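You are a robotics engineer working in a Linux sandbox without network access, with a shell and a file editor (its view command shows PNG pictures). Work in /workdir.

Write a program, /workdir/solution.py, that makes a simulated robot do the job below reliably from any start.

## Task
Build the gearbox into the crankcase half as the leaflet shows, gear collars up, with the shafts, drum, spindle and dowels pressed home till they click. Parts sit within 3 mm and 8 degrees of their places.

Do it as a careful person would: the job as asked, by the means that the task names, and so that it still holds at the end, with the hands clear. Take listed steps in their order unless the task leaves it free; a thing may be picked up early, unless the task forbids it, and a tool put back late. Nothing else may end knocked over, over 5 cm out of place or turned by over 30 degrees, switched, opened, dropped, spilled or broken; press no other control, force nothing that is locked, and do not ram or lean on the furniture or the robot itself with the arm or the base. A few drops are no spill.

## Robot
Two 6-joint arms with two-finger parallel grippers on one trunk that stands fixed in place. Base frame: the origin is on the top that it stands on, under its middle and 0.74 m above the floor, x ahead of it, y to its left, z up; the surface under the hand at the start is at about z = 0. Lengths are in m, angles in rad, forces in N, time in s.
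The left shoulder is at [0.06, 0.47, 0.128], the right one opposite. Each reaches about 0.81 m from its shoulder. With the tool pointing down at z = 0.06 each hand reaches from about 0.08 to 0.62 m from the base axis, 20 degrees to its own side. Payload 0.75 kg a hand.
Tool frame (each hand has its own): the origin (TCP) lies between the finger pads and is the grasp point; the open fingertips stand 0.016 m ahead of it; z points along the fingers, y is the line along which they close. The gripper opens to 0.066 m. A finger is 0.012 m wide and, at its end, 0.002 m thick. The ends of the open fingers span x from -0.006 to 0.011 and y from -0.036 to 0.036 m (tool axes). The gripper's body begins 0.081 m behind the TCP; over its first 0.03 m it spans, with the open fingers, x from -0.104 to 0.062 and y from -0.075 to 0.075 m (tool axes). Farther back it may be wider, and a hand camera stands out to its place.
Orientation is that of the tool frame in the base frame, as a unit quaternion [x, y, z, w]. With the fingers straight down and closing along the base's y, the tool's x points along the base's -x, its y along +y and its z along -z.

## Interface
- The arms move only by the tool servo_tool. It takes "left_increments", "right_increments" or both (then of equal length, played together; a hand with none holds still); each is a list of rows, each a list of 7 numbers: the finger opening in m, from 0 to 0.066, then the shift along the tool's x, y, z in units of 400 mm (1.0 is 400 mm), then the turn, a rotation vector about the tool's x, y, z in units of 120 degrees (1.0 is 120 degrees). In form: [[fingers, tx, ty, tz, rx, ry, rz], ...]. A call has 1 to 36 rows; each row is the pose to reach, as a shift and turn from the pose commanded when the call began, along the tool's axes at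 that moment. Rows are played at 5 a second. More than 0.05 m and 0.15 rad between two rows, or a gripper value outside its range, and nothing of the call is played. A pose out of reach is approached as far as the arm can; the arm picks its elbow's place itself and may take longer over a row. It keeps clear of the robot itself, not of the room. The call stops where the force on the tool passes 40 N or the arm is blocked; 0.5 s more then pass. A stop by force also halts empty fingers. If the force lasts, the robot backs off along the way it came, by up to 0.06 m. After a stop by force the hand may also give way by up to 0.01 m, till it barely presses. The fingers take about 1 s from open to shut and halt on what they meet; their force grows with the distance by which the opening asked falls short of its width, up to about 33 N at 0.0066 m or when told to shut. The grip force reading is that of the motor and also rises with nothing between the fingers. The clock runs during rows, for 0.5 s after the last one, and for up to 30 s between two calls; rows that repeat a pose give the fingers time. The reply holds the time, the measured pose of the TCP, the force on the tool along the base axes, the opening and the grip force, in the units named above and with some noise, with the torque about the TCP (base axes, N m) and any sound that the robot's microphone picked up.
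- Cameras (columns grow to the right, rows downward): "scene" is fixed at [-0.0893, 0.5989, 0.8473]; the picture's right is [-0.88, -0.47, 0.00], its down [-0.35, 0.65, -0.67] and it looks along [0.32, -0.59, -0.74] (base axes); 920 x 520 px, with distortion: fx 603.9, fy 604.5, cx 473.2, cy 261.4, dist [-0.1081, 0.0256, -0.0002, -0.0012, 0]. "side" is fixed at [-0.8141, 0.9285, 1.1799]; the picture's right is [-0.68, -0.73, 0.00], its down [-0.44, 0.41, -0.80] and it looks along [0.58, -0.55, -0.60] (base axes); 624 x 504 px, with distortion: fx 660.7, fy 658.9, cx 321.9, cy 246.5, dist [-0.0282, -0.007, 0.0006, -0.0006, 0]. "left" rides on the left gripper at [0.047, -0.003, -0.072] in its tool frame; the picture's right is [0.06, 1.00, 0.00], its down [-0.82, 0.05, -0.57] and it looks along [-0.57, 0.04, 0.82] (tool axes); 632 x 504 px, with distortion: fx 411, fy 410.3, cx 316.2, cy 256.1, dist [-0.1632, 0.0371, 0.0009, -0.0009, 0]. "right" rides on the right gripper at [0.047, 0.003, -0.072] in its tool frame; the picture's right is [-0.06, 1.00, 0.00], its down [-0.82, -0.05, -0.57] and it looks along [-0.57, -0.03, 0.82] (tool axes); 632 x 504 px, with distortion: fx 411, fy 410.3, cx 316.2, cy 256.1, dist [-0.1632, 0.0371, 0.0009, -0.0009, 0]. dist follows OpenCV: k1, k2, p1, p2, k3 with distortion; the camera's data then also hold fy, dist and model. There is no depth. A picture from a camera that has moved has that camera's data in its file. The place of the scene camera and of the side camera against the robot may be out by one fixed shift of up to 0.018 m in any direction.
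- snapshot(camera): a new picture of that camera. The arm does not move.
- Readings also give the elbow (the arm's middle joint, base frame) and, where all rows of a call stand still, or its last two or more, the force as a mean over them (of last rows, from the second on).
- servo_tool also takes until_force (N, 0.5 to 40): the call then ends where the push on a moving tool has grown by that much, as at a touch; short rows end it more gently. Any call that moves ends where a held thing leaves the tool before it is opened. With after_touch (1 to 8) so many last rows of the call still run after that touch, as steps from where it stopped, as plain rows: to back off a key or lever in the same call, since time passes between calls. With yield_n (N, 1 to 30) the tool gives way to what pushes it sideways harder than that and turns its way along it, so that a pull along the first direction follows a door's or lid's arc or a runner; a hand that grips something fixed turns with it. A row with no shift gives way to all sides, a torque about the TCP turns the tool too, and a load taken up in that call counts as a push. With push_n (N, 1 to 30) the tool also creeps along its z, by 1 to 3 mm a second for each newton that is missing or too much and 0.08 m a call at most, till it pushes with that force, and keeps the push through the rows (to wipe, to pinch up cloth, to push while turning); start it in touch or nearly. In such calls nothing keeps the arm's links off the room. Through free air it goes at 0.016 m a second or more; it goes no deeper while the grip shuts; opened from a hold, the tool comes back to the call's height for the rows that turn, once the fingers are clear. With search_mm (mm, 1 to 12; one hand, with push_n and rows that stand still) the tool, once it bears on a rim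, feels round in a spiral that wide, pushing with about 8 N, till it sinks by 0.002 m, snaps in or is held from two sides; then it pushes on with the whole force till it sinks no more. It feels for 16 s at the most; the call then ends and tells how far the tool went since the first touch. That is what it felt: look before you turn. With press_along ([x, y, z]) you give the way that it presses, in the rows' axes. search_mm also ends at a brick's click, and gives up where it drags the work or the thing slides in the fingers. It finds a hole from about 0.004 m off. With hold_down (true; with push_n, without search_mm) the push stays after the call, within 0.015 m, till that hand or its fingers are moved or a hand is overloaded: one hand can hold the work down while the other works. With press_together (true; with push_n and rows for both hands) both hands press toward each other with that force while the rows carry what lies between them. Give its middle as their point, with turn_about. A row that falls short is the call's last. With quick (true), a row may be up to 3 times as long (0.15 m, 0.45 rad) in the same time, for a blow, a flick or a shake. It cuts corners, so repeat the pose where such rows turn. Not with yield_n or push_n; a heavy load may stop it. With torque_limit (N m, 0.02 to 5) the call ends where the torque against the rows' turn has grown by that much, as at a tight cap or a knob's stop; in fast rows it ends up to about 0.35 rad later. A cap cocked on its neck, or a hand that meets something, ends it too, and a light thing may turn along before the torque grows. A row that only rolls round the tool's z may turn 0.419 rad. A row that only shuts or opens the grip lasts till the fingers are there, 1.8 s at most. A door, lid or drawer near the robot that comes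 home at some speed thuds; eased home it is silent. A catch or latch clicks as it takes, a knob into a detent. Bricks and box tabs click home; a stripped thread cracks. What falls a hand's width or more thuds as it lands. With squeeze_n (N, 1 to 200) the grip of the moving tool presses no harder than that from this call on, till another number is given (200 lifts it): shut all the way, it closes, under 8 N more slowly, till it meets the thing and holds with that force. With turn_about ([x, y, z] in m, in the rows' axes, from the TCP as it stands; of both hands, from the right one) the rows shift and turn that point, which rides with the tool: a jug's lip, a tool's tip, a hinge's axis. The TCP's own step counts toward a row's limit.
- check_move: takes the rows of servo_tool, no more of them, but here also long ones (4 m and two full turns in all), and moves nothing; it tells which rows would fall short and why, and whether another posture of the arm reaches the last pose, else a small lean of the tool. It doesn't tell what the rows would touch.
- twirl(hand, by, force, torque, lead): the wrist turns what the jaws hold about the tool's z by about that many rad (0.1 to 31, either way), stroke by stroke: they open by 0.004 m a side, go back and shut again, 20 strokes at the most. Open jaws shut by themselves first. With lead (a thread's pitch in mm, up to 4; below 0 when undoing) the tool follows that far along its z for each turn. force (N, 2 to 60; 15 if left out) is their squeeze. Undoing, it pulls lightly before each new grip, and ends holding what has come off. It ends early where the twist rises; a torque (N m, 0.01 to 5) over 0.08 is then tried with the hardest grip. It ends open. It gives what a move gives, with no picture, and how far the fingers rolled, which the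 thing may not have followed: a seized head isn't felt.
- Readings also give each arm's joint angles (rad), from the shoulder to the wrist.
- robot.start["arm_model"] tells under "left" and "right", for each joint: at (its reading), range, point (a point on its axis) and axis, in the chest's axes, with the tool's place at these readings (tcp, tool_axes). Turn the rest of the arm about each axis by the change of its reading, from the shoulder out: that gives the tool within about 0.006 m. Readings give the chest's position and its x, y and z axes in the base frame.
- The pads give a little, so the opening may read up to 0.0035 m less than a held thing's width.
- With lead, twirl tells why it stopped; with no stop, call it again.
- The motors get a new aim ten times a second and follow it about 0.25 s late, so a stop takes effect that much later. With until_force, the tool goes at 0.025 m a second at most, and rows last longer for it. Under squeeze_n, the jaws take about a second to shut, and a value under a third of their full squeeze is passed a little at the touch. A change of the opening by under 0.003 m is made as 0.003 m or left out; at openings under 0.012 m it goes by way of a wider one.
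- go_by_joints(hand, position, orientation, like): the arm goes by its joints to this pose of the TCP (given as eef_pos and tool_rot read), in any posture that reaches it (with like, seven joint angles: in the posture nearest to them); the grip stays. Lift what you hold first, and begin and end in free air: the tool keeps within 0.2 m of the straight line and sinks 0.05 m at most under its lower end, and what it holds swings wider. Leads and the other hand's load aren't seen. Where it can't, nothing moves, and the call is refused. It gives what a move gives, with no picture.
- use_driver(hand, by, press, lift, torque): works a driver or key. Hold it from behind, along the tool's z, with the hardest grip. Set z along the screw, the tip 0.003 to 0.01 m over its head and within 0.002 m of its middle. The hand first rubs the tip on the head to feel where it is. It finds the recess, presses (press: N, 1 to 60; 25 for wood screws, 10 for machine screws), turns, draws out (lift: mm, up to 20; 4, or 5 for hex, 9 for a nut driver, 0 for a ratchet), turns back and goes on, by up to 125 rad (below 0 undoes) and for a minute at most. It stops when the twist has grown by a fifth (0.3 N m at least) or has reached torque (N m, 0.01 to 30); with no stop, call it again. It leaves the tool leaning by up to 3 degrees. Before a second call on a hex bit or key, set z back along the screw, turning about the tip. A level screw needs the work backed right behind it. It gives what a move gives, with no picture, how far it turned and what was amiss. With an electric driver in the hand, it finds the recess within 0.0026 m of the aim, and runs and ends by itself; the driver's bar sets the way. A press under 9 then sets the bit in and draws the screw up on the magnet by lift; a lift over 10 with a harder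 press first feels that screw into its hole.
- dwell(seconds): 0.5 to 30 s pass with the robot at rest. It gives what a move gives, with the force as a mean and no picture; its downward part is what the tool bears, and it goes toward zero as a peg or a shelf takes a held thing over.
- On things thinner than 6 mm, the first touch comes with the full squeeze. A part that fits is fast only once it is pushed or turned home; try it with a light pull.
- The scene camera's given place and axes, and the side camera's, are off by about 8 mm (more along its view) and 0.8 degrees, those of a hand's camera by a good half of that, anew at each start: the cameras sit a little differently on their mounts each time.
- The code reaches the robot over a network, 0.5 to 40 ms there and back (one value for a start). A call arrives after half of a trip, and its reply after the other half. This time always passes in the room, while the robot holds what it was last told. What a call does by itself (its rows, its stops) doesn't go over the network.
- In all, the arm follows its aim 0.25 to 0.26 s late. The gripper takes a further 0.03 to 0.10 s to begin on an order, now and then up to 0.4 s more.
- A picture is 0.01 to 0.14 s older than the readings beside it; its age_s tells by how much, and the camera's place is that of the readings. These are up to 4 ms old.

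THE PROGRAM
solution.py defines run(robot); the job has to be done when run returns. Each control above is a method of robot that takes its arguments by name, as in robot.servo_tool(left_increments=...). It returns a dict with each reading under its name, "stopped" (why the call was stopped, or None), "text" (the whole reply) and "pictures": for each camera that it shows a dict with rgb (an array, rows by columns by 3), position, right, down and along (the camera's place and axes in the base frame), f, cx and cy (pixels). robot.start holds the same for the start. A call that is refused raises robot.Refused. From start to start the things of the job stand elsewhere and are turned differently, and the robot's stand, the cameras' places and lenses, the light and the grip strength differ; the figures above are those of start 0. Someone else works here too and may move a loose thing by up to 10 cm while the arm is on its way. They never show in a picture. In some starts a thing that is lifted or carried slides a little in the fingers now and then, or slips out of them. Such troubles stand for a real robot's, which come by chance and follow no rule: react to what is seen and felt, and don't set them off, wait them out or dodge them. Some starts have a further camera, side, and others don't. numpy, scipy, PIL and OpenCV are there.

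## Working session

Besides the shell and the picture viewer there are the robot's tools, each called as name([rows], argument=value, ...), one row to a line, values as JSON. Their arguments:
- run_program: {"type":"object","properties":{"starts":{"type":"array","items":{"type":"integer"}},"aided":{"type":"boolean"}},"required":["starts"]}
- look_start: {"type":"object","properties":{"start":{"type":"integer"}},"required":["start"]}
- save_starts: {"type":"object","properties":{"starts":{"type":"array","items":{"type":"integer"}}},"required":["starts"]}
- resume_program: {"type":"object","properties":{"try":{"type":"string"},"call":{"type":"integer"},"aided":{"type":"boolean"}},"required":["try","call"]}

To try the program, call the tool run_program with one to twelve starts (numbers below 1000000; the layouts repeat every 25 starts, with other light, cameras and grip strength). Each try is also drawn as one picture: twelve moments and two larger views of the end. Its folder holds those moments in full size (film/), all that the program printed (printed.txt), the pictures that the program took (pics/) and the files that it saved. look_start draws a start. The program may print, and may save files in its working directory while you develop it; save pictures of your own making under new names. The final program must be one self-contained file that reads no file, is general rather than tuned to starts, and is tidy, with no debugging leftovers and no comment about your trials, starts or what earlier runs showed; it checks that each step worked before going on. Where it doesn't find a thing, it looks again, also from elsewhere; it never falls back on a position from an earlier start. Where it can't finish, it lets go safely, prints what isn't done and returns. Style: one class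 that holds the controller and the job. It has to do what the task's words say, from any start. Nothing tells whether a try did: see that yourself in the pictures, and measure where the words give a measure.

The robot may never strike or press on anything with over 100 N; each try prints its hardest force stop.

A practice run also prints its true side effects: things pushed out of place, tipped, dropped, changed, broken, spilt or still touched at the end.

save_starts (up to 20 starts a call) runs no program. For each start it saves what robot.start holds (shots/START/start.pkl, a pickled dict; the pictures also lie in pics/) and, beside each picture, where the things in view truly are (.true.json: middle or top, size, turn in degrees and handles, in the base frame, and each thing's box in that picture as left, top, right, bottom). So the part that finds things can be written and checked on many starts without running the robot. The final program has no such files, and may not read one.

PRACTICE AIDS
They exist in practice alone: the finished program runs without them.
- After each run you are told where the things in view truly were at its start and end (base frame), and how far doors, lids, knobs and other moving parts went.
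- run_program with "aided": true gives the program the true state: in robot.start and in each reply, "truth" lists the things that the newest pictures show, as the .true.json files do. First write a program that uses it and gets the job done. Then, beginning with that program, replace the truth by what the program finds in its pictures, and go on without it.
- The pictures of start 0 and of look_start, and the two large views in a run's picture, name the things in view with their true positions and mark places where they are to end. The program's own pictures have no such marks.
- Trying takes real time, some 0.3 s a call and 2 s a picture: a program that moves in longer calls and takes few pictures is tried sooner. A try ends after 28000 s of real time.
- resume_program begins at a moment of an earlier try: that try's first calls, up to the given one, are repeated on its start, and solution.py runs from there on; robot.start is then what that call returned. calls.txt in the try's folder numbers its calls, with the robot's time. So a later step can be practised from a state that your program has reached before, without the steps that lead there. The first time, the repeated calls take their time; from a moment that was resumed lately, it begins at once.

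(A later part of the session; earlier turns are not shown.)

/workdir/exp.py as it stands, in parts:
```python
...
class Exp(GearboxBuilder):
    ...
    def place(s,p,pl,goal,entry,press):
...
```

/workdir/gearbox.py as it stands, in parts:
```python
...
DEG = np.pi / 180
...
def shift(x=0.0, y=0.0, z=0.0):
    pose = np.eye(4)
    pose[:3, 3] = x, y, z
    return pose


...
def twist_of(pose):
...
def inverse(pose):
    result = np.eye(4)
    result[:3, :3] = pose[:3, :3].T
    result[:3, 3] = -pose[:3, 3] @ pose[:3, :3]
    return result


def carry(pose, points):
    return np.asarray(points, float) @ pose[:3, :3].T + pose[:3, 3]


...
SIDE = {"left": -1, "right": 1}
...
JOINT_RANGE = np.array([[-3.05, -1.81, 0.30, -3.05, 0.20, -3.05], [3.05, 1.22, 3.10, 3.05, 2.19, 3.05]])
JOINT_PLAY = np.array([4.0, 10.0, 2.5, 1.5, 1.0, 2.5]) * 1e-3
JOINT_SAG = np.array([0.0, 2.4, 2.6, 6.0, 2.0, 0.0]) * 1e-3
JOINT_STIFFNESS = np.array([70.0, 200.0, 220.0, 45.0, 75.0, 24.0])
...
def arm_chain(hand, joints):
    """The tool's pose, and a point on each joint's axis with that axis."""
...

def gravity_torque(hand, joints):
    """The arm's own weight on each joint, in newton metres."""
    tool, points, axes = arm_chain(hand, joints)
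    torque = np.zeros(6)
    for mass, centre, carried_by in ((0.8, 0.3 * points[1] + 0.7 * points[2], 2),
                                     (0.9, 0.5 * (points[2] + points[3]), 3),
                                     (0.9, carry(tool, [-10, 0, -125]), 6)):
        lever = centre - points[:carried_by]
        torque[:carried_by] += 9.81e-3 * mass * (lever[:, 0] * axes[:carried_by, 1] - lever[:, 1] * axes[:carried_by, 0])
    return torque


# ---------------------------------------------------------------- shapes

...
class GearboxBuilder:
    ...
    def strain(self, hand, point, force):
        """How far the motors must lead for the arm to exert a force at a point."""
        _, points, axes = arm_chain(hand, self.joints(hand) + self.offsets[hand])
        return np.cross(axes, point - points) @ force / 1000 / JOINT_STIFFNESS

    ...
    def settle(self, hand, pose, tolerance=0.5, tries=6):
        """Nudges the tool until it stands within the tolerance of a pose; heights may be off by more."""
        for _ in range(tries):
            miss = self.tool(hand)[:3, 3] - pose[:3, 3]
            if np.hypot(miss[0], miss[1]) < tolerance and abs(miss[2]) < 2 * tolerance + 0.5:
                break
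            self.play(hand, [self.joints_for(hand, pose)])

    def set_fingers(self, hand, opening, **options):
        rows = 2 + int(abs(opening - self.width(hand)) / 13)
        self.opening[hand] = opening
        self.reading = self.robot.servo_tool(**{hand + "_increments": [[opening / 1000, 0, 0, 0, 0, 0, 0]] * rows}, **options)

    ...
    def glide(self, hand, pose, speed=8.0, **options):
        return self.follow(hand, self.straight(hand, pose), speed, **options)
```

```bash
cd /workdir; sed -n 520,830p gearbox.py
```

```text
    close = abs(fit.fun) < 0.5
    if close.sum() < 300 or np.median(abs(fit.fun)) > 0.42:
        return None
    jacobian = fit.jac[close] / [1, 1, 1, .01, .01, .01]
    return pose, np.linalg.inv(jacobian.T @ jacobian)


class GearboxBuilder:
    """The controller of both arms, and the job."""

    def __init__(self, robot):
        self.robot = robot
        self.reading = dict(robot.start)
        self.offsets = {hand: np.zeros(6) for hand in SIDE}
        self.mount = {hand: CAMERA_MOUNT[hand].copy() for hand in SIDE}
        self.lead = {hand: np.zeros(6) for hand in SIDE}
        self.opening = {hand: min(66.0, self.width(hand)) for hand in SIDE}
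        self.case = None
        self.sightings = []
        self.fixtures = [Record(pose=np.eye(4), solids=ROBOT)]
        self.parts = []
        self.held = None

    # ------------------------------------------------------------ readings

    def width(self, hand):
        return 1000 * self.reading[hand + "_width"]

    def joints(self, hand):
        """The motors' angles, sharpened by the finer reading of the tool's position."""
        joints = np.delete(np.array(self.reading[hand + "_joint angles"], float), 2)
        tool, points, axes = arm_chain(hand, joints)
        jacobian = np.cross(axes, tool[:3, 3] - points).T
        miss = 1000 * np.array(self.reading[hand + "_eef_pos"]) - tool[:3, 3]
        return joints + jacobian.T @ np.linalg.solve(jacobian @ jacobian.T + 1e3 * np.eye(3), miss)

    def true_tool(self, hand, joints, offsets=None):
        offsets = self.offsets[hand] if offsets is None else offsets
        return arm_chain(hand, joints + offsets)[0]

    def tool(self, hand):
        return self.true_tool(hand, self.joints(hand))

    def joints_for(self, hand, pose):
        return arm_joints(hand, pose) - self.offsets[hand]

    def view_of(self, hand, picture):
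        read = np.eye(4)
        u, _, vt = np.linalg.svd(np.c_[picture["right"], picture["down"], picture["along"]])
        read[:3, :3], read[:3, 3] = u @ vt, 1000 * np.asarray(picture["position"])
        joints = arm_joints(hand, read @ inverse(CAMERA_MOUNT[hand]))
        tool = self.true_tool(hand, joints)
        return Record(hand=hand, joints=joints, tool=tool, camera=tool @ self.mount[hand], rgb=picture["rgb"],
                      width=self.width(hand), channels=colour_channels(picture["rgb"]),
                      focal=np.array([picture["f"], picture["fy"]]), distortion=np.asarray(picture["dist"], float),
                      centre=np.array([picture["cx"], picture["cy"]]) - 0.5)

    def look(self, hand):
        return self.view_of(hand, self.robot.snapshot(camera=hand)["pictures"][hand])

    # ------------------------------------------------------------ moving

    def play(self, hand, path, hold=1, touching=False, push=None, **options):
        """Sends a joint path as rows, leading each joint by its sag, its friction and the push asked for."""
        start = self.joints(hand)
        origin = inverse(arm_chain(hand, start - JOINT_SAG * gravity_torque(hand, start) + self.lead[hand])[0])
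        lead, last, rows = np.clip(self.lead[hand], -JOINT_PLAY, JOINT_PLAY), start, []
        for index, joints in enumerate(list(path) + [path[-1]] * hold):
            aim = joints if push is None else joints + push[min(index, len(path) - 1)]
            moving = abs(aim - last) > np.array([0.4, 1, 1, 2, 2, 3]) * 1e-3
            lead = np.where(moving, np.sign(aim - last) * JOINT_PLAY, lead)
            last = np.where(moving, aim, last)
            command = aim - JOINT_SAG * gravity_torque(hand, joints) + lead
            twist = twist_of(origin @ arm_chain(hand, command)[0])
            rows.append([self.opening[hand] / 1000, *(twist[:3] / 400).tolist(), *(twist[3:] / (120 * DEG)).tolist()])
        self.reading = self.robot.servo_tool(**{hand + "_increments": rows}, **options)
        end = self.joints(hand)
        lead = command - end + JOINT_SAG * gravity_torque(hand, end)
        self.lead[hand] = lead if touching else np.clip(lead, -JOINT_PLAY, JOINT_PLAY)
        return self.reading["stopped"]

    def strain(self, hand, point, force):
        """How far the motors must lead for the arm to exert a force at a point."""
        _, points, axes = arm_chain(hand, self.joints(hand) + self.offsets[hand])
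        return np.cross(axes, point - points) @ force / 1000 / JOINT_STIFFNESS

    def follow(self, hand, corners, speed=30.0, **options):
        """Moves through the joint angles given, easing in and out; gives the reason for a stop."""
        corners = np.array([self.joints(hand), *corners])
        dense = np.concatenate([np.linspace(a, b, 6, endpoint=False) for a, b in zip(corners, corners[1:])] + [corners[-1:]])
        poses = [arm_chain(hand, joints)[0] for joints in dense]
        twists = np.array([twist_of(inverse(a) @ b) for a, b in zip(poses, poses[1:])])
        cost = np.maximum(np.linalg.norm(twists[:, :3], axis=1) / speed, np.linalg.norm(twists[:, 3:], axis=1) / 0.11)
        progress = np.r_[0, np.cumsum(cost + 1e-9)]
        count = int(np.ceil(progress[-1] + 2 * min(progress[-1], 1.0)))
        pace = np.minimum(np.minimum(np.arange(1, count + 1), np.arange(count, 0, -1)), 3)
        marks = np.cumsum(pace) / pace.sum() * progress[-1]
        path = np.array([np.interp(marks, progress, angles) for angles in dense.T]).T
        for piece in np.array_split(path, -(-count // 33)):
            stopped = self.play(hand, piece, **options)
            if stopped:
                return stopped
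        return None

    def straight(self, hand, pose, start=None):
        """Joint angles along the straight line to a pose."""
        start = self.tool(hand) if start is None else start
        twist = twist_of(inverse(start) @ pose)
        count = int(max(np.linalg.norm(twist[:3]) / 20, np.linalg.norm(twist[3:]) / 0.15)) + 1
        return [self.joints_for(hand, start @ motion(twist * (k + 1) / count)) for k in range(count)]

    def settle(self, hand, pose, tolerance=0.5, tries=6):
        """Nudges the tool until it stands within the tolerance of a pose; heights may be off by more."""
        for _ in range(tries):
            miss = self.tool(hand)[:3, 3] - pose[:3, 3]
            if np.hypot(miss[0], miss[1]) < tolerance and abs(miss[2]) < 2 * tolerance + 0.5:
                break
            self.play(hand, [self.joints_for(hand, pose)])

    def set_fingers(self, hand, opening, **options):
        rows = 2 + int(abs(opening - self.width(hand)) / 13)
        self.opening[hand] = opening
        self.reading = self.robot.servo_tool(**{hand + "_increments": [[opening / 1000, 0, 0, 0, 0, 0, 0]] * rows}, **options)

    # ------------------------------------------------------------ calibration

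    def viewpoint(self, hand, target, distance, attitude, above=0.25):
        """The tool pose from which the target shows `above` the picture's middle, clear of the fingers."""
        camera = attitude @ self.mount[hand]
        line = unit(camera[:3, 2] - above * camera[:3, 1])
        return shift(*(np.asarray(target) - distance * line - camera[:3, 3])) @ attitude

    def sight_case(self, view):
        rough = find_seals(view)
        fitted = None if rough is None else fit_case(view, rough)
        if fitted is not None:
            covariance = fitted[1] + np.diag([0.1, 0.1, 0.1, 4e-4, 4e-4, 4e-4]) ** 2
            self.sightings.append(Record(hand=view.hand, joints=view.joints, seen=inverse(view.camera) @ fitted[0],
                                         weight=np.linalg.cholesky(np.linalg.inv(covariance)).T))
        return fitted is not None

    def calibrate(self):
        """Looks at the case from several sides with each hand, then solves for the arms' errors."""
        target = np.array([350.0, -55.0, 40.0])
        for hand in ("right", "left"):
            self.park(OTHER[hand])
            for roll, lean, distance in ((0, 15, 270), (-50, 15, 230), (-100, 25, 220), (0, 35, 250),
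                                         (50, 15, 230), (100, 25, 220), (170, 25, 230), (0, 5, 200)):
                bearing = np.arctan2(*(target - SHOULDER[hand])[1::-1])
                attitude = turn(Z * bearing) @ turn(-Y * lean * DEG) @ pointing_down(roll * DEG)
                pose = within_reach(hand, self.viewpoint(hand, target, distance, attitude))
                self.follow(hand, [self.joints_for(hand, pose)])
                view = self.look(hand)
                if self.sight_case(view) and len(self.sightings) == 1:
                    target = carry(view.camera @ self.sightings[0].seen, [10, -10, 40])
        return self.solve_calibration()

    def solve_calibration(self):
        """Finds the joint offsets, the camera mounts and the case's pose that explain all sightings."""
        spread = np.r_[np.full(6, 0.03), np.full(3, 4.0), np.full(3, 0.005)]
        spread = np.r_[spread, spread, 100.0, 100.0, 0.3, 0.3]

        def unpack(values):
            values = values * spread
            arms = {hand: (values[k:k + 6], CAMERA_MOUNT[hand] @ motion(values[k + 6:k + 12]))
                    for hand, k in zip(SIDE, (0, 12))}
            return arms, shift(350 + values[24], values[25], values[26]) @ turn(Z * values[27])

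        def misfit(values):
            arms, case = unpack(values)
            errors = [s.weight @ twist_of(inverse(self.true_tool(s.hand, s.joints, arms[s.hand][0])
                                                  @ arms[s.hand][1] @ s.seen) @ case) for s in self.sightings]
            return np.concatenate([*errors, values])

        fit = least_squares(misfit, least_squares(misfit, np.zeros(28), max_nfev=6).x, loss="soft_l1", f_scale=2, max_nfev=15)
        arms, self.case = unpack(fit.x)
        for hand, (offsets, mount) in arms.items():
            self.offsets[hand], self.mount[hand] = offsets, mount
        return fit

    # ------------------------------------------------------------ planning

    def gaps(self, points, leave_out=None):
        """The distance from the points to the table and to each thing near them."""
        gaps = [points[:, 2].min()]
        low, high = points.min(0), points.max(0)
        for thing in self.fixtures + self.parts:
            if thing is leave_out or thing is self.held or thing.pose is None:
                continue
            solids = np.asarray(thing.solids)
            centres = carry(thing.pose, np.c_[solids[:, :2], solids[:, 6:].mean(1)])
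            extents = np.linalg.norm(np.c_[solids[:, 3:5] + solids[:, 5:6], (solids[:, 7] - solids[:, 6]) / 2], axis=1)
            near = np.linalg.norm(np.clip(centres, low, high) - centres, axis=1) < extents + 20
            if near.any():
                close = (abs(points - centres[near].mean(0)) < np.ptp(centres[near], axis=0) + extents[near].max() + 20).all(1)
                if close.any():
                    gaps.append(distances(solids[near], carry(inverse(thing.pose), points[close])).min())
        return np.array(gaps)

    def stance_cost(self, hand, pose, opening, rise, part=None):
        """How awkward it is to bring the hand straight down to a pose from `rise` above; inf if it can't."""
        joints, raised = self.joints_for(hand, pose), self.joints_for(hand, shift(z=rise) @ pose)
        margin = min(joint_margin(joints), joint_margin(raised))
        if margin < 0.04 or abs(joints - raised).max() > 1.0:
            return np.inf
        points = carry(pose, hand_skin(opening))
        floor = points[-len(HAND_BODY):, 2].min()
        if floor < 2 or points[:, 2].min() < 0.5:
            return np.inf
        gaps = np.r_[floor, self.gaps(points, part)[1:]]
        if gaps.min() < 0.4:
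            return np.inf
        return ((4 / gaps) ** 1.5).sum() + 0.15 / margin + 1.5 * np.arccos(min(1.0, -pose[2, 2])) ** 2 + 0.1 * joints[3] ** 2

    def holds(self, part):
        """Ways to take a part where it is: tool poses, each with the width between the pads."""
        shape, origin, axis = part.model, part.pose[:3, 3], part.pose[:3, 2]
        headings, leans = np.arange(0, 360, 10) * DEG, np.arange(-50, 51, 10) * DEG
        if abs(axis[2]) < 0.7:
            headings = np.arctan2(axis[1], axis[0]) + np.array([0, np.pi])
            leans = np.arange(-70, 71, 5) * DEG
            along, radius = {"drum": (52, 15), "dowel": (14, 5)}.get(shape.kind, (shape.height - 24, 7.5))
            x, y, z = origin + along * axis
            reach = min(9.0, z - 1.3)
            sites = [(x, y, z - reach, z + reach, 2 * radius)]
        else:
            if shape.kind == "strainer":
                headings = np.arctan2(part.pose[1, 0], part.pose[0, 0]) + np.array([0, np.pi])
            low, high, width = {"gear": (1.5, 10, 2 * shape.radius), "fork": (5.5, 16, 16), "washer": (-2.5, 4.5, 26),
                                "strainer": (24, 34, 5), "shaft": (shape.height - 28, shape.height - 9, 15)}[shape.kind]
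            x, y, z = origin + axis * (low + high) / 2
            sites = [(x, y, z - (high - low) / 2, z + (high - low) / 2, width)]
        return [(pinch_pose(*site[:4], pointing_down(heading, lean)), site[4])
                for site in sites for lean in leans for heading in headings]

    def twins(self, part):
        """Turns that leave a part looking the same."""
        count = {"fork": 1, "strainer": 2}.get(part.model.kind, 36)
        return [turn(Z * 2 * np.pi * k / count) for k in range(count)]

    def best_release(self, hand, part, grip, width, goal, rise, known):
        """The cheapest pose of the part at its goal when the tool holds it at `grip`, with the cost."""
        options = []
        for twin in self.twins(part):
            for drop in (0, 4) if part.model.kind == "washer" else (0,):
                tool = shift(z=drop) @ goal @ twin @ grip
                key = hand, *np.round(tool[:3].ravel() * np.tile([20, 20, 20, 0.5], 3)).astype(int)
                if key not in known:
                    known[key] = self.stance_cost(hand, tool, min(66, width + 7), rise, part)
                options.append((known[key], shift(z=drop) @ goal @ twin))
        return min(options, key=lambda option: option[0])

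    def plan(self, part, goal, rise, hands=tuple(SIDE)):
        """The cheapest way to take a part and bring it straight down to its goal, or None."""
        known, plans = {}, []
        for hand in hands:
            for tool, width in self.holds(part):
                if joint_margin(self.joints_for(hand, tool)) < 0.04:
                    continue
                grip, opening = inverse(part.pose) @ tool, min(66, width + 14)
                cost, _ = self.best_release(hand, part, grip, width, goal, rise, known)
                if cost < min((plan.cost for plan in plans), default=np.inf):
                    cost += self.stance_cost(hand, tool, opening, 40, part)
                    plans.append(Record(cost=cost, hand=hand, grip=grip, width=width, opening=opening))
        best = min(plans, key=lambda plan: plan.cost, default=None)
        return best if best and best.cost < np.inf else None

    def route(self, hand, goal):
        """Joint angles up from where the hand is, across at the lowest safe height, and down to the goal."""
        start, points = self.tool(hand), hand_skin(self.width(hand))[::2]
        if self.held is not None and self.held.hand == hand:
            points = np.r_[points, carry(inverse(self.held.grip), self.held.model.skin)]

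        def level(pose, height):
            return within_reach(hand, shift(z=height - pose[2, 3]) @ pose)

        routes = []
        for height in np.arange(max(start[2, 3], goal[2, 3]), 345, 20):
            first, last = self.joints_for(hand, level(start, height)), self.joints_for(hand, level(goal, height))
            count = int(abs((last - first) * [40, 25, 20, 8, 12, 8]).max()) + 2
            across = [level(self.true_tool(hand, joints), height) for joints in np.linspace(first, last, count)]
            path = [self.joints_for(hand, pose) for pose in
                    [level(start, z) for z in np.arange(start[2, 3], height, 20)[1:]] + across
                    + [level(goal, z) for z in np.arange(goal[2, 3], height, 20)[::-1]]]
            if min(map(joint_margin, path)) < 0 or abs(np.diff(path, axis=0)).max() > 1.0:
                continue
            room = min(self.gaps(carry(pose, points)).min() for pose in across)
            routes.append((min(room, 14), -height, path))
            if room >= 14:
                break
        if not routes:
            return [self.joints_for(hand, goal)]
        return max(routes, key=lambda route: route[:2])[2]

    def travel(self, hand, goal):
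        return self.follow(hand, self.route(hand, goal))

    def park(self, hand):
        self.travel(hand, shift(280, -400 * SIDE[hand], 250) @ pointing_down(15 * DEG * SIDE[hand]))

    def glide(self, hand, pose, speed=8.0, **options):
        return self.follow(hand, self.straight(hand, pose), speed, **options)
```

```bash
cd /workdir; for f in harness.py exp.py truthworld.py show.py solution.py mont.py; do echo "=== $f"; cat $f; done; ls runs; cat shots/3/*.true.json | head -c 3000
```

```text
=== harness.py
"""Dev only: logging proxy, checkpoints."""
import pickle, time, os, re, traceback, numpy as np
np.set_printoptions(precision=1, suppress=True, linewidth=170)
class Proxy:
    def __init__(s, robot, n0=0):
        s._r=robot; s.start=robot.start; s.Refused=robot.Refused; s.n=n0; s.f=open('log.txt','w'); s.t0=time.time(); s.truth=robot.start.get('truth'); s.spent={}
    def log(s,*a):
        print('[%d %.0fs]'%(s.n,time.time()-s.t0),*a,file=s.f,flush=True)
    def __getattr__(s,name):
        fn=getattr(s._r,name)
        def call(**kw):
            t=time.time(); r=fn(**kw); s.n+=1; s.spent[name]=s.spent.get(name,0)+time.time()-t
            if r.get('truth') is not None: s.truth=r['truth']
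            if name!='snapshot':
                extra=[l for l in r['text'].split('\n') if not re.match(r'(t:|left_|right_|chest |left joints allow|right joints allow)',l) and l.strip()]
                if extra or r.get('stopped'): s.log('   <%s>'%name,r.get('stopped'),'|',' / '.join(extra)[:300])
            return r
        return call
def state(b): return {k:v for k,v in b.__dict__.items() if k not in('robot','reading')}
=== exp.py
from gearbox import *
from harness import *
from truthworld import *
def hl(T):
    h=np.arctan2(-T[0,1],T[1,1]); return round(h/DEG),round(np.arctan2(T[0,2]*np.cos(h)+T[1,2]*np.sin(h),-T[2,2])/DEG)
class Exp(GearboxBuilder):
    views=None
    def log(s,*a): s.robot.log(*a)
    def snap(s,h,tag,part=None):
        v=s.look(h); del v.channels; v.tag=tag; v.n=s.robot.n; v.truth=s.robot.truth
        if part is not None:
            v.name=part.name; v.expect=s.tool(h)@inverse(part.grip) if s.held is part else part.pose
            c=carry(v.expect,[19.5*(part.name=='shift fork'),0,part.model.height/2])
            ts=[t for t in s.robot.truth if t['name']==part.name]
            if ts:
                t=min(ts,key=lambda t:np.linalg.norm(1000*np.array(t['centre'])-c)); s.log('  ',tag,'truth-expect',1000*np.array(t['centre'])-c,'tilt',t['tilt'],'yaw',t['yaw'],'z',t['foot_top_z'])
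        os.makedirs('v',exist_ok=True); pickle.dump(v,open('v/%03d.pkl'%v.n,'wb')); return v
    def err(s,h,T,tag):
        s.log('  ',tag,'miss',s.tool(h)[:3,3]-T[:3,3],'rot',twist_of(inverse(T)@s.tool(h))[3:]/DEG,'w %.1f'%s.width(h),'F',s.reading.get(h+'_mean force',s.reading[h+'_wrist_force']))
    def pick(s,p,pl):
        h=pl.hand; T=p.pose@pl.grip
        if s.tool(OTHER[h])[1,3]*-SIDE[OTHER[h]]<380 or s.tool(OTHER[h])[2,3]<230: s.park(OTHER[h])
        s.opening[h]=pl.opening
        s.travel(h,shift(z=35)@T); s.snap(h,'before',p); s.glide(h,shift(z=12)@T); s.settle(h,shift(z=12)@T); s.err(h,shift(z=12)@T,'above')
        s.glide(h,shift(z=1.5)@T,4); s.err(h,T,'down'); s.settle(h,T); s.err(h,T,'settled')
        s.set_fingers(h,0); s.err(h,T,'shut'); p.grip=inverse(p.pose)@s.tool(h); p.hand=h; s.held=p
        s.glide(h,shift(z=35)@T); s.err(h,shift(z=35)@T,'lifted'); s.snap(h,'held',p)
    def place(s,p,pl,goal,entry,press):
        h=pl.hand; c,g=s.best_release(h,p,pl.grip,pl.width,goal,max(entry+8,112)-goal[2,3],{})
        p.grip=pl.grip if p.model.kind in('drum','dowel') else p.grip
        T=g@p.grip; H=shift(z=entry+5-g[2,3])@T
        s.travel(h,shift(z=10)@H); s.glide(h,H,4); s.settle(h,H); s.err(h,H,'hover'); s.snap(h,'hover',p)
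        s.glide(h,shift(z=-11)@H,3,touching=True); s.err(h,shift(z=-11)@H,'enter')
        s.glide(h,T,6,touching=True); s.err(h,T,'seat'); s.snap(h,'seat',p)
        for f in press:
            q=s.joints(h); d=s.strain(h,g[:3,3],-Z*f)
            s.play(h,[q]*3,push=[d*.7,d*.9,d],hold=2,touching=True); s.err(h,T,'press %d'%f)
        s.play(h,[s.joints(h)],touching=True); s.err(h,T,'eased')
        s.set_fingers(h,min(66,pl.width+7)); s.held=None; p.pose=goal; p.seated=True; s.err(h,T,'open')
        s.glide(h,within_reach(h,shift(z=max(140-T[2,3],40))@T)); s.snap(h,'after',p)
def checkpoint(b,k): pickle.dump((k,b.robot.n,state(b)),open('ck%02d.pkl'%k,'wb')); b.log('== checkpoint',k)
def boot(robot,cls,ck=None):
    if ck:
        k,n,st=pickle.load(open('/workdir/runs/'+ck,'rb')); b=cls(Proxy(robot,n)); b.__dict__.update(st); return b,k
    return cls(Proxy(robot)),None
=== truthworld.py
"""Dev only: world from the true state."""
from gearbox import *
import json,glob,pickle
def part_pose(t):
    m=MODELS[t['name']]; c=1000*np.array(t['centre']); yaw=t['yaw']*DEG
    if t['name']=='shift fork': return shift(*c)@turn(Z*yaw)@shift(-19.5,0,-8)
    if t['tilt']>45:
        T=shift(*c)@turn(Z*yaw)@turn(Y*t['tilt']*DEG)@shift(z=-m.height/2); return T
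    return shift(*c)@turn(Z*(yaw if t['name']=='oil strainer' else 0))@shift(z=-m.height/2-(.5 if m.kind=='shaft' else 0))
def furnish(b,truth):
    b.parts=[Record(name=t['name'],model=MODELS[t['name']],solids=MODELS[t['name']].solids,pose=part_pose(t),seated=False) for t in truth if t['name'] in MODELS]
    P={}
    for p in b.parts: P.setdefault(p.name,p)
    T={t['name']:t for t in truth}
    b.fixtures=b.fixtures[:1]+[Record(pose=b.case,solids=CASE),Record(pose=b.case@shift(180,18,0)@turn(Y*25*DEG),solids=[block((0,0),(250,0),450,0,320)]),
      Record(pose=b.case,solids=[block((-600,-760),(600,-760),400,0,900),block((600,-800),(600,800),400,0,900)])]
    if 'mainshaft' in T:
        t=T['mainshaft']; R=shift(*(1000*np.array(t['centre'][:2])))@turn(Z*t['yaw']*DEG)@shift(77); b.fixtures.append(Record(pose=R,solids=SHAFT_RACK))
        if 'kick spindle' not in P: b.parts.append(Record(name='kick spindle',model=MODELS['kick spindle'],solids=MODELS['kick spindle'].solids,pose=shift(*carry(R,[83,0,6])),seated=False))
    if 'oil strainer' in T:
        t=T['oil strainer']; b.fixtures.append(Record(pose=shift(*(1000*np.array(t['centre'][:2])))@turn(Z*t['yaw']*DEG)@shift(-33,28),solids=WASHER_RACK))
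def seat(b,step): return b.case@shift(*step[1],step[2])@turn(Z*step[3]*DEG)
def layout_truth(n):
    best={}
    for f in glob.glob(f'/workdir/shots/{n}/pics/*.true.json'):
        for t in json.load(open(f))['things']: best[(t['name'],tuple(t['centre']))]=t
    return list(best.values())
=== show.py
"""Dev: montage of saved views. usage: show.py run n n n..."""
import sys,glob,pickle
from gearbox import *
from mont import mont
def load(run,n): return pickle.load(open(glob.glob(f'/workdir/runs/{run}*/v/{int(n):03d}.pkl')[0],'rb'))
def bright(v): return (255*(v.rgb[...,::-1]/255.)**.75).astype(np.uint8).copy()
def overlay(v,shape,poses,size=320,scale=1.5,text=''):
    pts=[project(v,carry(T,visible_edges(v,shape,T,1.)[0])) for T in poses]
    allp=np.concatenate(pts); c=(allp.min(0)+allp.max(0))/2 if len(allp) else np.array([316,200.])
    if len(allp): scale=min(4,size/(np.ptp(allp,axis=0).max()+30))
    M=np.array([[scale,0,size/2-c[0]*scale],[0,scale,size/2-c[1]*scale]]); im=cv2.warpAffine(bright(v),M,(size,size),flags=cv2.INTER_CUBIC)
    for p,col in zip(pts[::-1],((0,255,0),(0,0,255),(255,0,0))):
        for q in p*scale+M[:,2]: cv2.circle(im,tuple((q*16).round().astype(int)),8,col,-1,cv2.LINE_AA,4)
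    cv2.putText(im,text,(3,14),0,.45,(0,255,255),1); return im
def prep(v): v.channels=colour_channels(v.rgb); return v
if __name__=='__main__':
    ims=[]
    for n in sys.argv[2:]:
        v=load(sys.argv[1],n); im=bright(v); cv2.putText(im,f'{n} {v.tag}',(3,14),0,.5,(0,255,255),1); ims.append(im)
    mont(ims,3,'/workdir/tmp/m.png')
=== solution.py
import sys; sys.path.insert(0,'/workdir')
from exp import *
def run(robot):
    b,k=boot(robot,Exp)
    if k is None:
        b.calibrate(); b.log(b.case[:3,3]); k=0
        furnish(b,layout_truth(3)+[dict(name='case dowel',centre=[.514,.045,.005],yaw=90,tilt=90),dict(name='case dowel',centre=[.62,-.36,.005],yaw=80,tilt=90)])
    for k in range(k,6):
        checkpoint(b,k); st=STEPS[k]; p=next(p for p in b.parts if p.name==st[0] and not p.seated); goal=seat(b,st)
        pl=b.plan(p,goal,max(st[4]+8,112)-st[2]); b.log(st[0],pl.hand,hl(p.pose@pl.grip))
        b.pick(p,pl); b.place(p,pl,goal,st[4],(5,10,15,20,25,30) if p.model.kind=='shaft' else (3,))
    checkpoint(b,k+1)
=== mont.py
import cv2, numpy as np, sys
def mont(files, cols, out, scale=1.0, crop=None, labels=True):
    ims=[]
    for f in files:
        im=cv2.imread(f) if isinstance(f,str) else f
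        if im is None: im=np.zeros((100,100,3),np.uint8)
        if crop: im=im[crop[1]:crop[3],crop[0]:crop[2]]
        im=cv2.resize(im,None,fx=scale,fy=scale,interpolation=cv2.INTER_AREA if scale<1 else cv2.INTER_CUBIC)
        if labels and isinstance(f,str): cv2.putText(im,f[-28:],(3,12),0,0.4,(0,255,255),1)
        ims.append(im)
    h=max(i.shape[0] for i in ims); w=max(i.shape[1] for i in ims)
    rows=(len(ims)+cols-1)//cols
    M=np.zeros((rows*h,cols*w,3),np.uint8)
    for k,i in enumerate(ims):
        M[(k//cols)*h:(k//cols)*h+i.shape[0],(k%cols)*w:(k%cols)*w+i.shape[1]]=i
    cv2.imwrite(out,M)
if __name__=='__main__':
    mont(sys.argv[4:],int(sys.argv[2]),sys.argv[1],float(sys.argv[3]))
003_start3
004_start3
005_start3
006_start3
007_start3
008_start3
008_start5
009_start5
010_start5
011_start3
012_start3cat: 'shots/3/*.true.json': No such file or directory
```

View /workdir/start0/pics/000_scene.png

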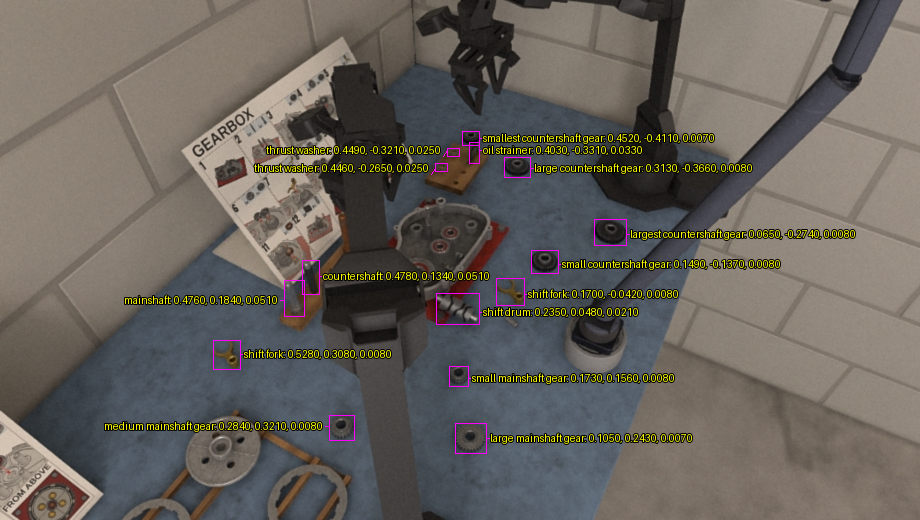

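```bash
cd /workdir; cut -c1-230 runs/012_start3/log.txt | head -90; head -c 1500 runs/012_start3/calls.txt; ls runs/012_start3; cat shots/3/pics/000_scene.true.json | head -c 1200
```

```text
[34 31s] [373.7  -1.2  -0. ]
[34 31s] == checkpoint 0
[34 32s] mainshaft left (90, -10)
[36 35s]    before truth-expect [0.  0.  0.5] tilt 0 yaw -91.0 z [0.006, 0.095]
[43 38s]    above miss [ 0.3 -0.5  0.2] rot [ 0.   0.2 -0.3] w 29.0 F [-0.8, 0.3, 2.0]
[44 39s]    down miss [ 2.3 -0.6  1.9] rot [ 0.1  0.1 -0.1] w 29.0 F [0.5, -0.8, 2.7]
[48 40s]    settled miss [-0.3 -0.4  1. ] rot [0.2 0.  0.2] w 29.0 F [3.7, 0.0, -2.9]
[49 41s]    shut miss [0.4 0.  1.8] rot [0.4 0.  0.2] w 13.9 F [6.66, -0.53, -0.65]
[50 42s]    lifted miss [-1.  -0.5 -3. ] rot [-0.5 -0.   0.1] w 13.9 F [0.7, -0.4, -5.1]
[51 43s]    held truth-expect [1.9 0.5 0.3] tilt 1 yaw -91.0 z [0.036, 0.125]
[59 53s]    hover miss [-0.4 -0.3 -0.8] rot [-0.1 -0.1  0. ] w 13.9 F [5.4, -10.5, -0.2]
[60 54s]    hover truth-expect [2.7 0.5 1.8] tilt 0 yaw -31.0 z [0.045, 0.135]
[61 55s]    enter miss [-0.6  1.  -0.7] rot [ 0.  -0.2  0.2] w 13.9 F [7.9, -12.9, -0.2]
[62 56s]    seat miss [-0.4  0.9 -0. ] rot [-0.  -0.1  0.1] w 13.9 F [2.0, -1.6, 1.2]
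[63 56s]    seat truth-expect [1.8 0.3 1.1] tilt 0 yaw -31.0 z [0.031, 0.12]
[64 57s]    press 5 miss [-0.8  1.3 -1.7] rot [ 0.  -0.3  0.1] w 13.9 F [-1.59, 3.06, 4.66]
[65 58s]    press 10 miss [-0.9  1.4 -1.9] rot [ 0.  -0.4  0.1] w 13.9 F [0.59, -0.03, 13.35]
[66 59s]    press 15 miss [-1.   1.2 -2. ] rot [ 0.  -0.3  0.1] w 13.9 F [2.64, -3.84, 21.01]
[67 60s]    press 20 miss [-2.5  1.9 -5.4] rot [ 0.1 -1.1  0.1] w 13.9 F [-1.17, 1.98, 22.22]
[68 61s]    press 25 miss [ -4.6   2.8 -16.1] rot [ 0.4 -2.4  0.1] w 13.9 F [3.75, -5.3, 23.83]
[69 61s]    <servo_tool> None | heard: snap
[69 61s]    press 30 miss [ -7.2   4.2 -35.6] rot [ 0.8 -4.2  0.2] w 14.2 F [6.45, -10.36, 24.03]
[70 62s]    eased miss [ -7.3   4.  -35.5] rot [ 0.8 -4.2  0.2] w 13.9 F [-0.6, 3.5, -1.3]
[71 62s]    open miss [ -7.8   5.2 -35.7] rot [ 1.  -4.5  0.2] w 22.0 F [0.95, -0.38, 0.75]
[73 64s]    after truth-expect [ 1.3  1.2 -1. ] tilt 0 yaw -37.0 z [0.028, 0.117]
[73 64s] == checkpoint 1
[73 65s] countershaft left (-80, 20)
[75 67s]    before truth-expect [-1.   0.   0.5] tilt 0 yaw -91.0 z [0.006, 0.095]
[82 70s]    above miss [ 0.4 -1.1  0.9] rot [ 0.  -0.4 -0. ] w 29.0 F [-0.8, -0.7, -3.5]
[83 70s]    down miss [2.  0.2 5. ] rot [-0.6 -0.1  0.2] w 29.0 F [1.3, -0.2, 3.0]
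[86 71s]    settled miss [ 0.5 -0.2 -1.4] rot [0.1 0.  0.1] w 29.0 F [4.5, -0.8, -2.4]
[87 72s]    shut miss [ 0.3 -0.3 -1.3] rot [0.1 0.1 0.2] w 13.9 F [5.04, -1.02, -0.5]
[88 73s]    lifted miss [-0.8  1.8 -5.7] rot [ 0.7  0.6 -0.2] w 13.9 F [1.4, -0.1, -6.0]
[89 73s]    held truth-expect [ 1.5  0.8 -0. ] tilt 2 yaw -91.0 z [0.036, 0.126]
[94 78s]    hover miss [-0.1  0.1 -1.4] rot [0.1 0.3 0.1] w 13.9 F [-8.0, 11.4, -2.7]
[95 79s]    hover truth-expect [ 1.4 -0.1  1.4] tilt 1 yaw -81.0 z [0.044, 0.134]
[96 79s]    enter miss [ 1.4 -2.5  4.9] rot [-0.1 -0.6 -0.5] w 13.9 F [2.8, -4.3, 6.1]
[97 80s]    seat miss [ 1.5 -3.8  8.7] rot [-0.3 -1.6 -0.5] w 13.9 F [3.8, -7.7, 8.3]
[98 81s]    seat truth-expect [1.3 0.8 2.4] tilt 1 yaw -80.0 z [0.04, 0.129]
[99 81s]    press 5 miss [ 2.  -4.6  8.8] rot [-0.3 -2.  -0.4] w 13.9 F [-0.34, 1.97, 7.69]
[100 82s]    press 10 miss [ 2.4 -5.2  8.9] rot [-0.4 -2.1 -0.4] w 13.9 F [-2.61, 5.94, 12.52]
[101 82s]    press 15 miss [ 2.7 -6.7  8.5] rot [-0.4 -2.5 -0.4] w 13.9 F [0.11, 0.78, 19.51]
[102 83s]    press 20 miss [ 3.1 -7.4  8.4] rot [-0.4 -2.7 -0.4] w 13.9 F [-3.04, 5.53, 22.82]
[103 84s]    press 25 miss [ 2.5 -6.5 -2.4] rot [-0.2 -1.5 -0.5] w 14.5 F [-2.19, 4.84, 25.13]
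[104 85s]    press 30 miss [  2.2  -2.5 -22.3] rot [-0.1  0.8 -0.6] w 13.9 F [3.48, -4.36, 30.06]
1 3.0 s servo_tool
2 6.1 s servo_tool
3 6.1 s snapshot
4 8.9 s servo_tool
5 9.0 s snapshot
6 11.9 s servo_tool
7 12.0 s snapshot
8 16.4 s servo_tool
9 16.4 s snapshot
10 19.4 s servo_tool
11 19.4 s snapshot
12 22.4 s servo_tool
13 22.4 s snapshot
14 26.0 s servo_tool
15 26.0 s snapshot
16 32.8 s servo_tool
17 32.8 s snapshot
18 37.5 s servo_tool
19 41.0 s servo_tool
20 41.0 s snapshot
21 43.8 s servo_tool
22 43.8 s snapshot
23 46.8 s servo_tool
24 46.8 s snapshot
25 51.2 s servo_tool
26 51.2 s snapshot
27 54.2 s servo_tool
28 54.2 s snapshot
29 57.2 s servo_tool
30 57.3 s snapshot
31 60.8 s servo_tool
32 60.9 s snapshot
33 67.7 s servo_tool
34 67.7 s snapshot
35 75.4 s servo_tool
36 75.4 s snapshot
37 77.2 s servo_tool
38 78.1 s servo_tool
39 79.0 s servo_tool
40 80.0 s servo_tool
41 80.9 s servo_tool
42 81.8 s servo_tool
43 82.7 s servo_tool
44 84.5 s servo_tool
45 85.4 s servo_tool
46 86.3 s servo_tool
47 87.3 s servo_tool
48 88.2 s servo_tool
49 89.9 s servo_tool
50 92.1 s servo_tool
51 92.1 s snapshot
52 98.7 s servo_tool
53 105.0 s servo_tool
54 106.6 s servo_tool
55 107.5 s servo_tool
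56 108.4 s servo_tool
57 109.3 s servo_tool
58 110.3 s servo_tool
59 111.2 s servo_tool
60 111.2 s snapshot
61 113.2 s servo_tool
62 114.3 s servo_tool
63 114.3 s snapshot
64 115.9 s servo_tool
65 117.4 s servo_tool
66 118.9 s servo_tool
67 120.5 s servo_tool
68 122.0 s servo_tool
69 123.5 s servo_tool
70 124.5 s servo_tool
71 125.7 s servo_tool
72 128.8 s servo_tool
73 128.8 s snapshot
74calls.txt
ck00.pkl
ck01.pkl
film
film.png
log.txt
pics
printed.txt
solution.py
v
{"time_s": 0.0, "things": [{"name": "largest countershaft gear", "centre": [0.168, -0.218, 0.008], "size": [0.058, 0.058, 0.016], "yaw": 89.0, "tilt": 0, "foot_top_z": [0.0, 0.016], "box": [501, 163, 518, 179]}, {"name": "large countershaft gear", "centre": [0.612, -0.259, 0.008], "size": [0.052, 0.052, 0.016], "yaw": -4.0, "tilt": 0, "foot_top_z": [0.0, 0.016], "box": [325, 199, 346, 214]}, {"name": "small countershaft gear", "centre": [0.199, -0.353, 0.008], "size": [0.046, 0.046, 0.016], "yaw": 31.0, "tilt": 0, "foot_top_z": [0.0, 0.016], "box": [472, 133, 491, 147]}, {"name": "smallest countershaft gear", "centre": [0.359, -0.424, 0.007], "size": [0.037, 0.037, 0.013], "yaw": 67.0, "tilt": 0, "foot_top_z": [0.0, 0.013], "box": [411, 136, 423, 144]}, {"name": "small mainshaft gear", "centre": [0.602, 0.341, 0.008], "size": [0.026, 0.026, 0.016], "yaw": -12.0, "tilt": 0, "foot_top_z": [0.0, 0.016], "box": [399, 449, 416, 469]}, {"name": "medium mainshaft gear", "centre": [0.251, 0.0, 0.008], "size": [0.032, 0.032, 0.016], "yaw": 156.0, "tilt": 0, "foot_top_z": [0.0, 0.016], "box": [508, 243, 525, 259]}, {"name": "large mainshaft gear", "centre": [0.145, 0.223, 0.007], "size": [0.
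```

```bash
cd /workdir; ls -la --time-style=full-iso runs/008_start3 runs/008_start5 | head -30; cp gearbox.py tmp/gearbox_v1.py; python - <<'E'
import re
s=open('gearbox.py').read()
s=s.replace('''JOINT_PLAY = np.array([4.0, 10.0, 2.5, 1.5, 1.0, 2.5]) * 1e-3
''','''JOINT_PLAY = np.array([4.5, 2.0, 3.0, 2.0, 1.5, 3.0]) * 1e-3
JOINT_PLAY_BY_LOAD = np.array([0.0, 1.05, 0.0, 0.0, 0.0, 0.0]) * 1e-3
''')
s=s.replace('''def gravity_torque(hand, joints):
    """The arm's own weight on each joint, in newton metres."""
''','''def sag_and_play(hand, joints):
    """How far the arm's weight turns each joint, and how far a motor must lead its joint to overcome friction."""
''')
s=s.replace('''    return torque


# ---------------------------------------------------------------- shapes''','''    return JOINT_SAG * torque, JOINT_PLAY + JOINT_PLAY_BY_LOAD * abs(torque)


# ---------------------------------------------------------------- shapes''')
a=s.index('    def play(self'); b=s.index('    def strain(self')
s=s[:a]+'''    def play(self, hand, path, hold=1, touching=False, push=0.0, **options):
        """Sends a joint path as rows, leading each joint by its sag, its friction and the push asked for."""
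        start = last = self.joints(hand)
        command = start - sag_and_play(hand, start)[0] + self.lead[hand]
        origin, way, rows = inverse(arm_chain(hand, command)[0]), np.zeros(6), []
        for joints in path:
            moving = abs(joints - last) > np.array([0.2, 0.2, 0.2, 0.5, 0.5, 1.0]) * 1e-3
            way, last = np.where(moving, np.sign(joints - last), way), np.where(moving, joints, last)
            sag, play = sag_and_play(hand, joints)
            before, command = command, joints - sag + way * play + push
            step = twist_of(inverse(arm_chain(hand, before)[0]) @ arm_chain(hand, command)[0])
            count = int(max(np.linalg.norm(step[:3]) / 46, np.linalg.norm(step[3:]) / 0.14)) + 1
            for between in np.linspace(before, command, count + 1)[1:]:
                twist = twist_of(origin @ arm_chain(hand, between)[0])
                rows.append([self.opening[hand] / 1000, *(twist[:3] / 400).tolist(), *(twist[3:] / (120 * DEG)).tolist()])
        self.reading = self.robot.servo_tool(**{hand + "_increments": rows + rows[-1:] * hold}, **options)
        end = self.joints(hand)
        sag, play = sag_and_play(hand, end)
        moved, lead = abs(end - start) > 1.2e-3, command - end + sag
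        self.way[hand] = np.where(moved & (way != 0), way, self.way[hand])
        if self.reading["stopped"]:
            lead = np.zeros(6)
        elif not touching:
            lead = np.where(moved & (way != 0), way * play, np.clip(lead, -1.5 * play, 1.5 * play))
        self.lead[hand] = lead
        return self.reading["stopped"]

'''+s[b:]
s=s.replace('''        self.opening = {hand: min(66.0''','''        self.way = {hand: np.zeros(6) for hand in SIDE}
        self.opening = {hand: min(66.0''')
s=s.replace("np.array_split(path, -(-count // 33))","np.array_split(path, -(-count // 31))")
a=s.index('    def settle(self'); b=s.index('    def set_fingers(self')
s=s[:a]+'''    def nudge(self, hand, pose, point, rotation=0.8):
        """One small step toward a pose, by the joints that move most surely; `point`, in the tool, matters most."""
        joints = self.joints(hand)
        tool, points, axes = arm_chain(hand, joints + self.offsets[hand])
        scale = np.array([0.3, 0.3, 1.5, 0.8 * DEG, 0.8 * DEG, rotation * DEG])
        miss = np.r_[carry(pose, point) - carry(tool, point), twist_of(pose @ inverse(tool))[3:]] / scale
        jacobian = np.c_[np.cross(axes, carry(tool, point) - points), axes].T / scale[:, None]
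        doubt = np.linalg.norm(jacobian, axis=0) * sag_and_play(hand, joints)[1]
        options = []
        for used in np.ndindex((2,) * 6):
            step = np.linalg.lstsq(jacobian * used, miss, rcond=1e-6)[0]
            risk = used * doubt * np.where(step * self.way[hand] > 0, 0.08, 0.5)
            options.append((((jacobian @ step - miss) ** 2).sum() + risk @ risk, step))
        step = min(options, key=lambda option: option[0])[1]
        return self.play(hand, [joints + step / 2, joints + step])

    def close_in(self, hand, pose, point, tolerance=0.4, **options):
        """Comes down on a pose in ever shorter steps, until the point stands over its place."""
        for _ in range(9):
            miss = carry(self.tool(hand), point) - carry(pose, point)
            if np.hypot(miss[0], miss[1]) < tolerance and -2 < miss[2] < 2:
                break
            if miss[2] > 14:
                stopped = self.glide(hand, shift(z=9) @ pose)
            else:
                stopped = self.nudge(hand, shift(z=max(0.0, 0.4 * miss[2] - 1)) @ pose, point, **options)
            if stopped:
                return stopped
        return None

'''+s[b:]
open('gearbox.py','w').write(s)
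E
grep -n "gravity_torque\|settle" gearbox.py
```

```text
runs/008_start3:
total 104692
drwxr-xr-x  4 agent agent      4096 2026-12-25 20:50:52.932465261 +0000 .
drwxr-xr-x 13 agent agent      4096 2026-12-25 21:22:23.352534354 +0000 ..
-rw-r--r--  1 agent agent      9438 1970-01-01 00:00:00.000000000 +0000 calls.txt
drwxr-xr-x  2 agent agent      4096 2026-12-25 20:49:45.116462782 +0000 film
-rw-r--r--  1 agent agent   1235651 1970-01-01 00:00:00.000000000 +0000 film.png
-rw-r--r--  1 agent agent 105255381 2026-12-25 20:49:35.388462427 +0000 log.pkl
-rw-r--r--  1 agent agent    641620 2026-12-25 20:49:35.393090272 +0000 moves.pkl
drwxr-xr-x  2 agent agent     12288 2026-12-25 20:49:25.580062597 +0000 pics
-rw-r--r--  1 agent agent     19534 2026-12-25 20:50:52.937017520 +0000 poses.pkl
-rw-r--r--  1 agent agent         0 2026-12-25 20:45:38.077890967 +0000 printed.txt
-rw-r--r--  1 agent agent      1880 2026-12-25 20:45:37.805557794 +0000 solution.py

runs/008_start5:
total 104780
drwxr-xr-x  4 agent agent      4096 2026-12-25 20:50:59.580465504 +0000 .
drwxr-xr-x 13 agent agent      4096 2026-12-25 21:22:23.352534354 +0000 ..
-rw-r--r--  1 agent agent      9437 1970-01-01 00:00:00.000000000 +0000 calls.txt
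drwxr-xr-x  2 agent agent      4096 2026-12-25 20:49:34.832462406 +0000 film
-rw-r--r--  1 agent agent   1327878 1970-01-01 00:00:00.000000000 +0000 film.png
-rw-r--r--  1 agent agent 105255381 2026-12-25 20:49:25.104462051 +0000 log.pkl
-rw-r--r--  1 agent agent    641719 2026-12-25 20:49:25.108462051 +0000 moves.pkl
drwxr-xr-x  2 agent agent     12288 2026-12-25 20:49:13.363171505 +0000 pics
-rw-r--r--  1 agent agent     18629 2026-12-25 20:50:59.584465504 +0000 poses.pkl
-rw-r--r--  1 agent agent         0 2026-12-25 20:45:36.124630574 +0000 printed.txt
-rw-r--r--  1 agent agent      1880 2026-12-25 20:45:35.855405520 +0000 solution.py
```

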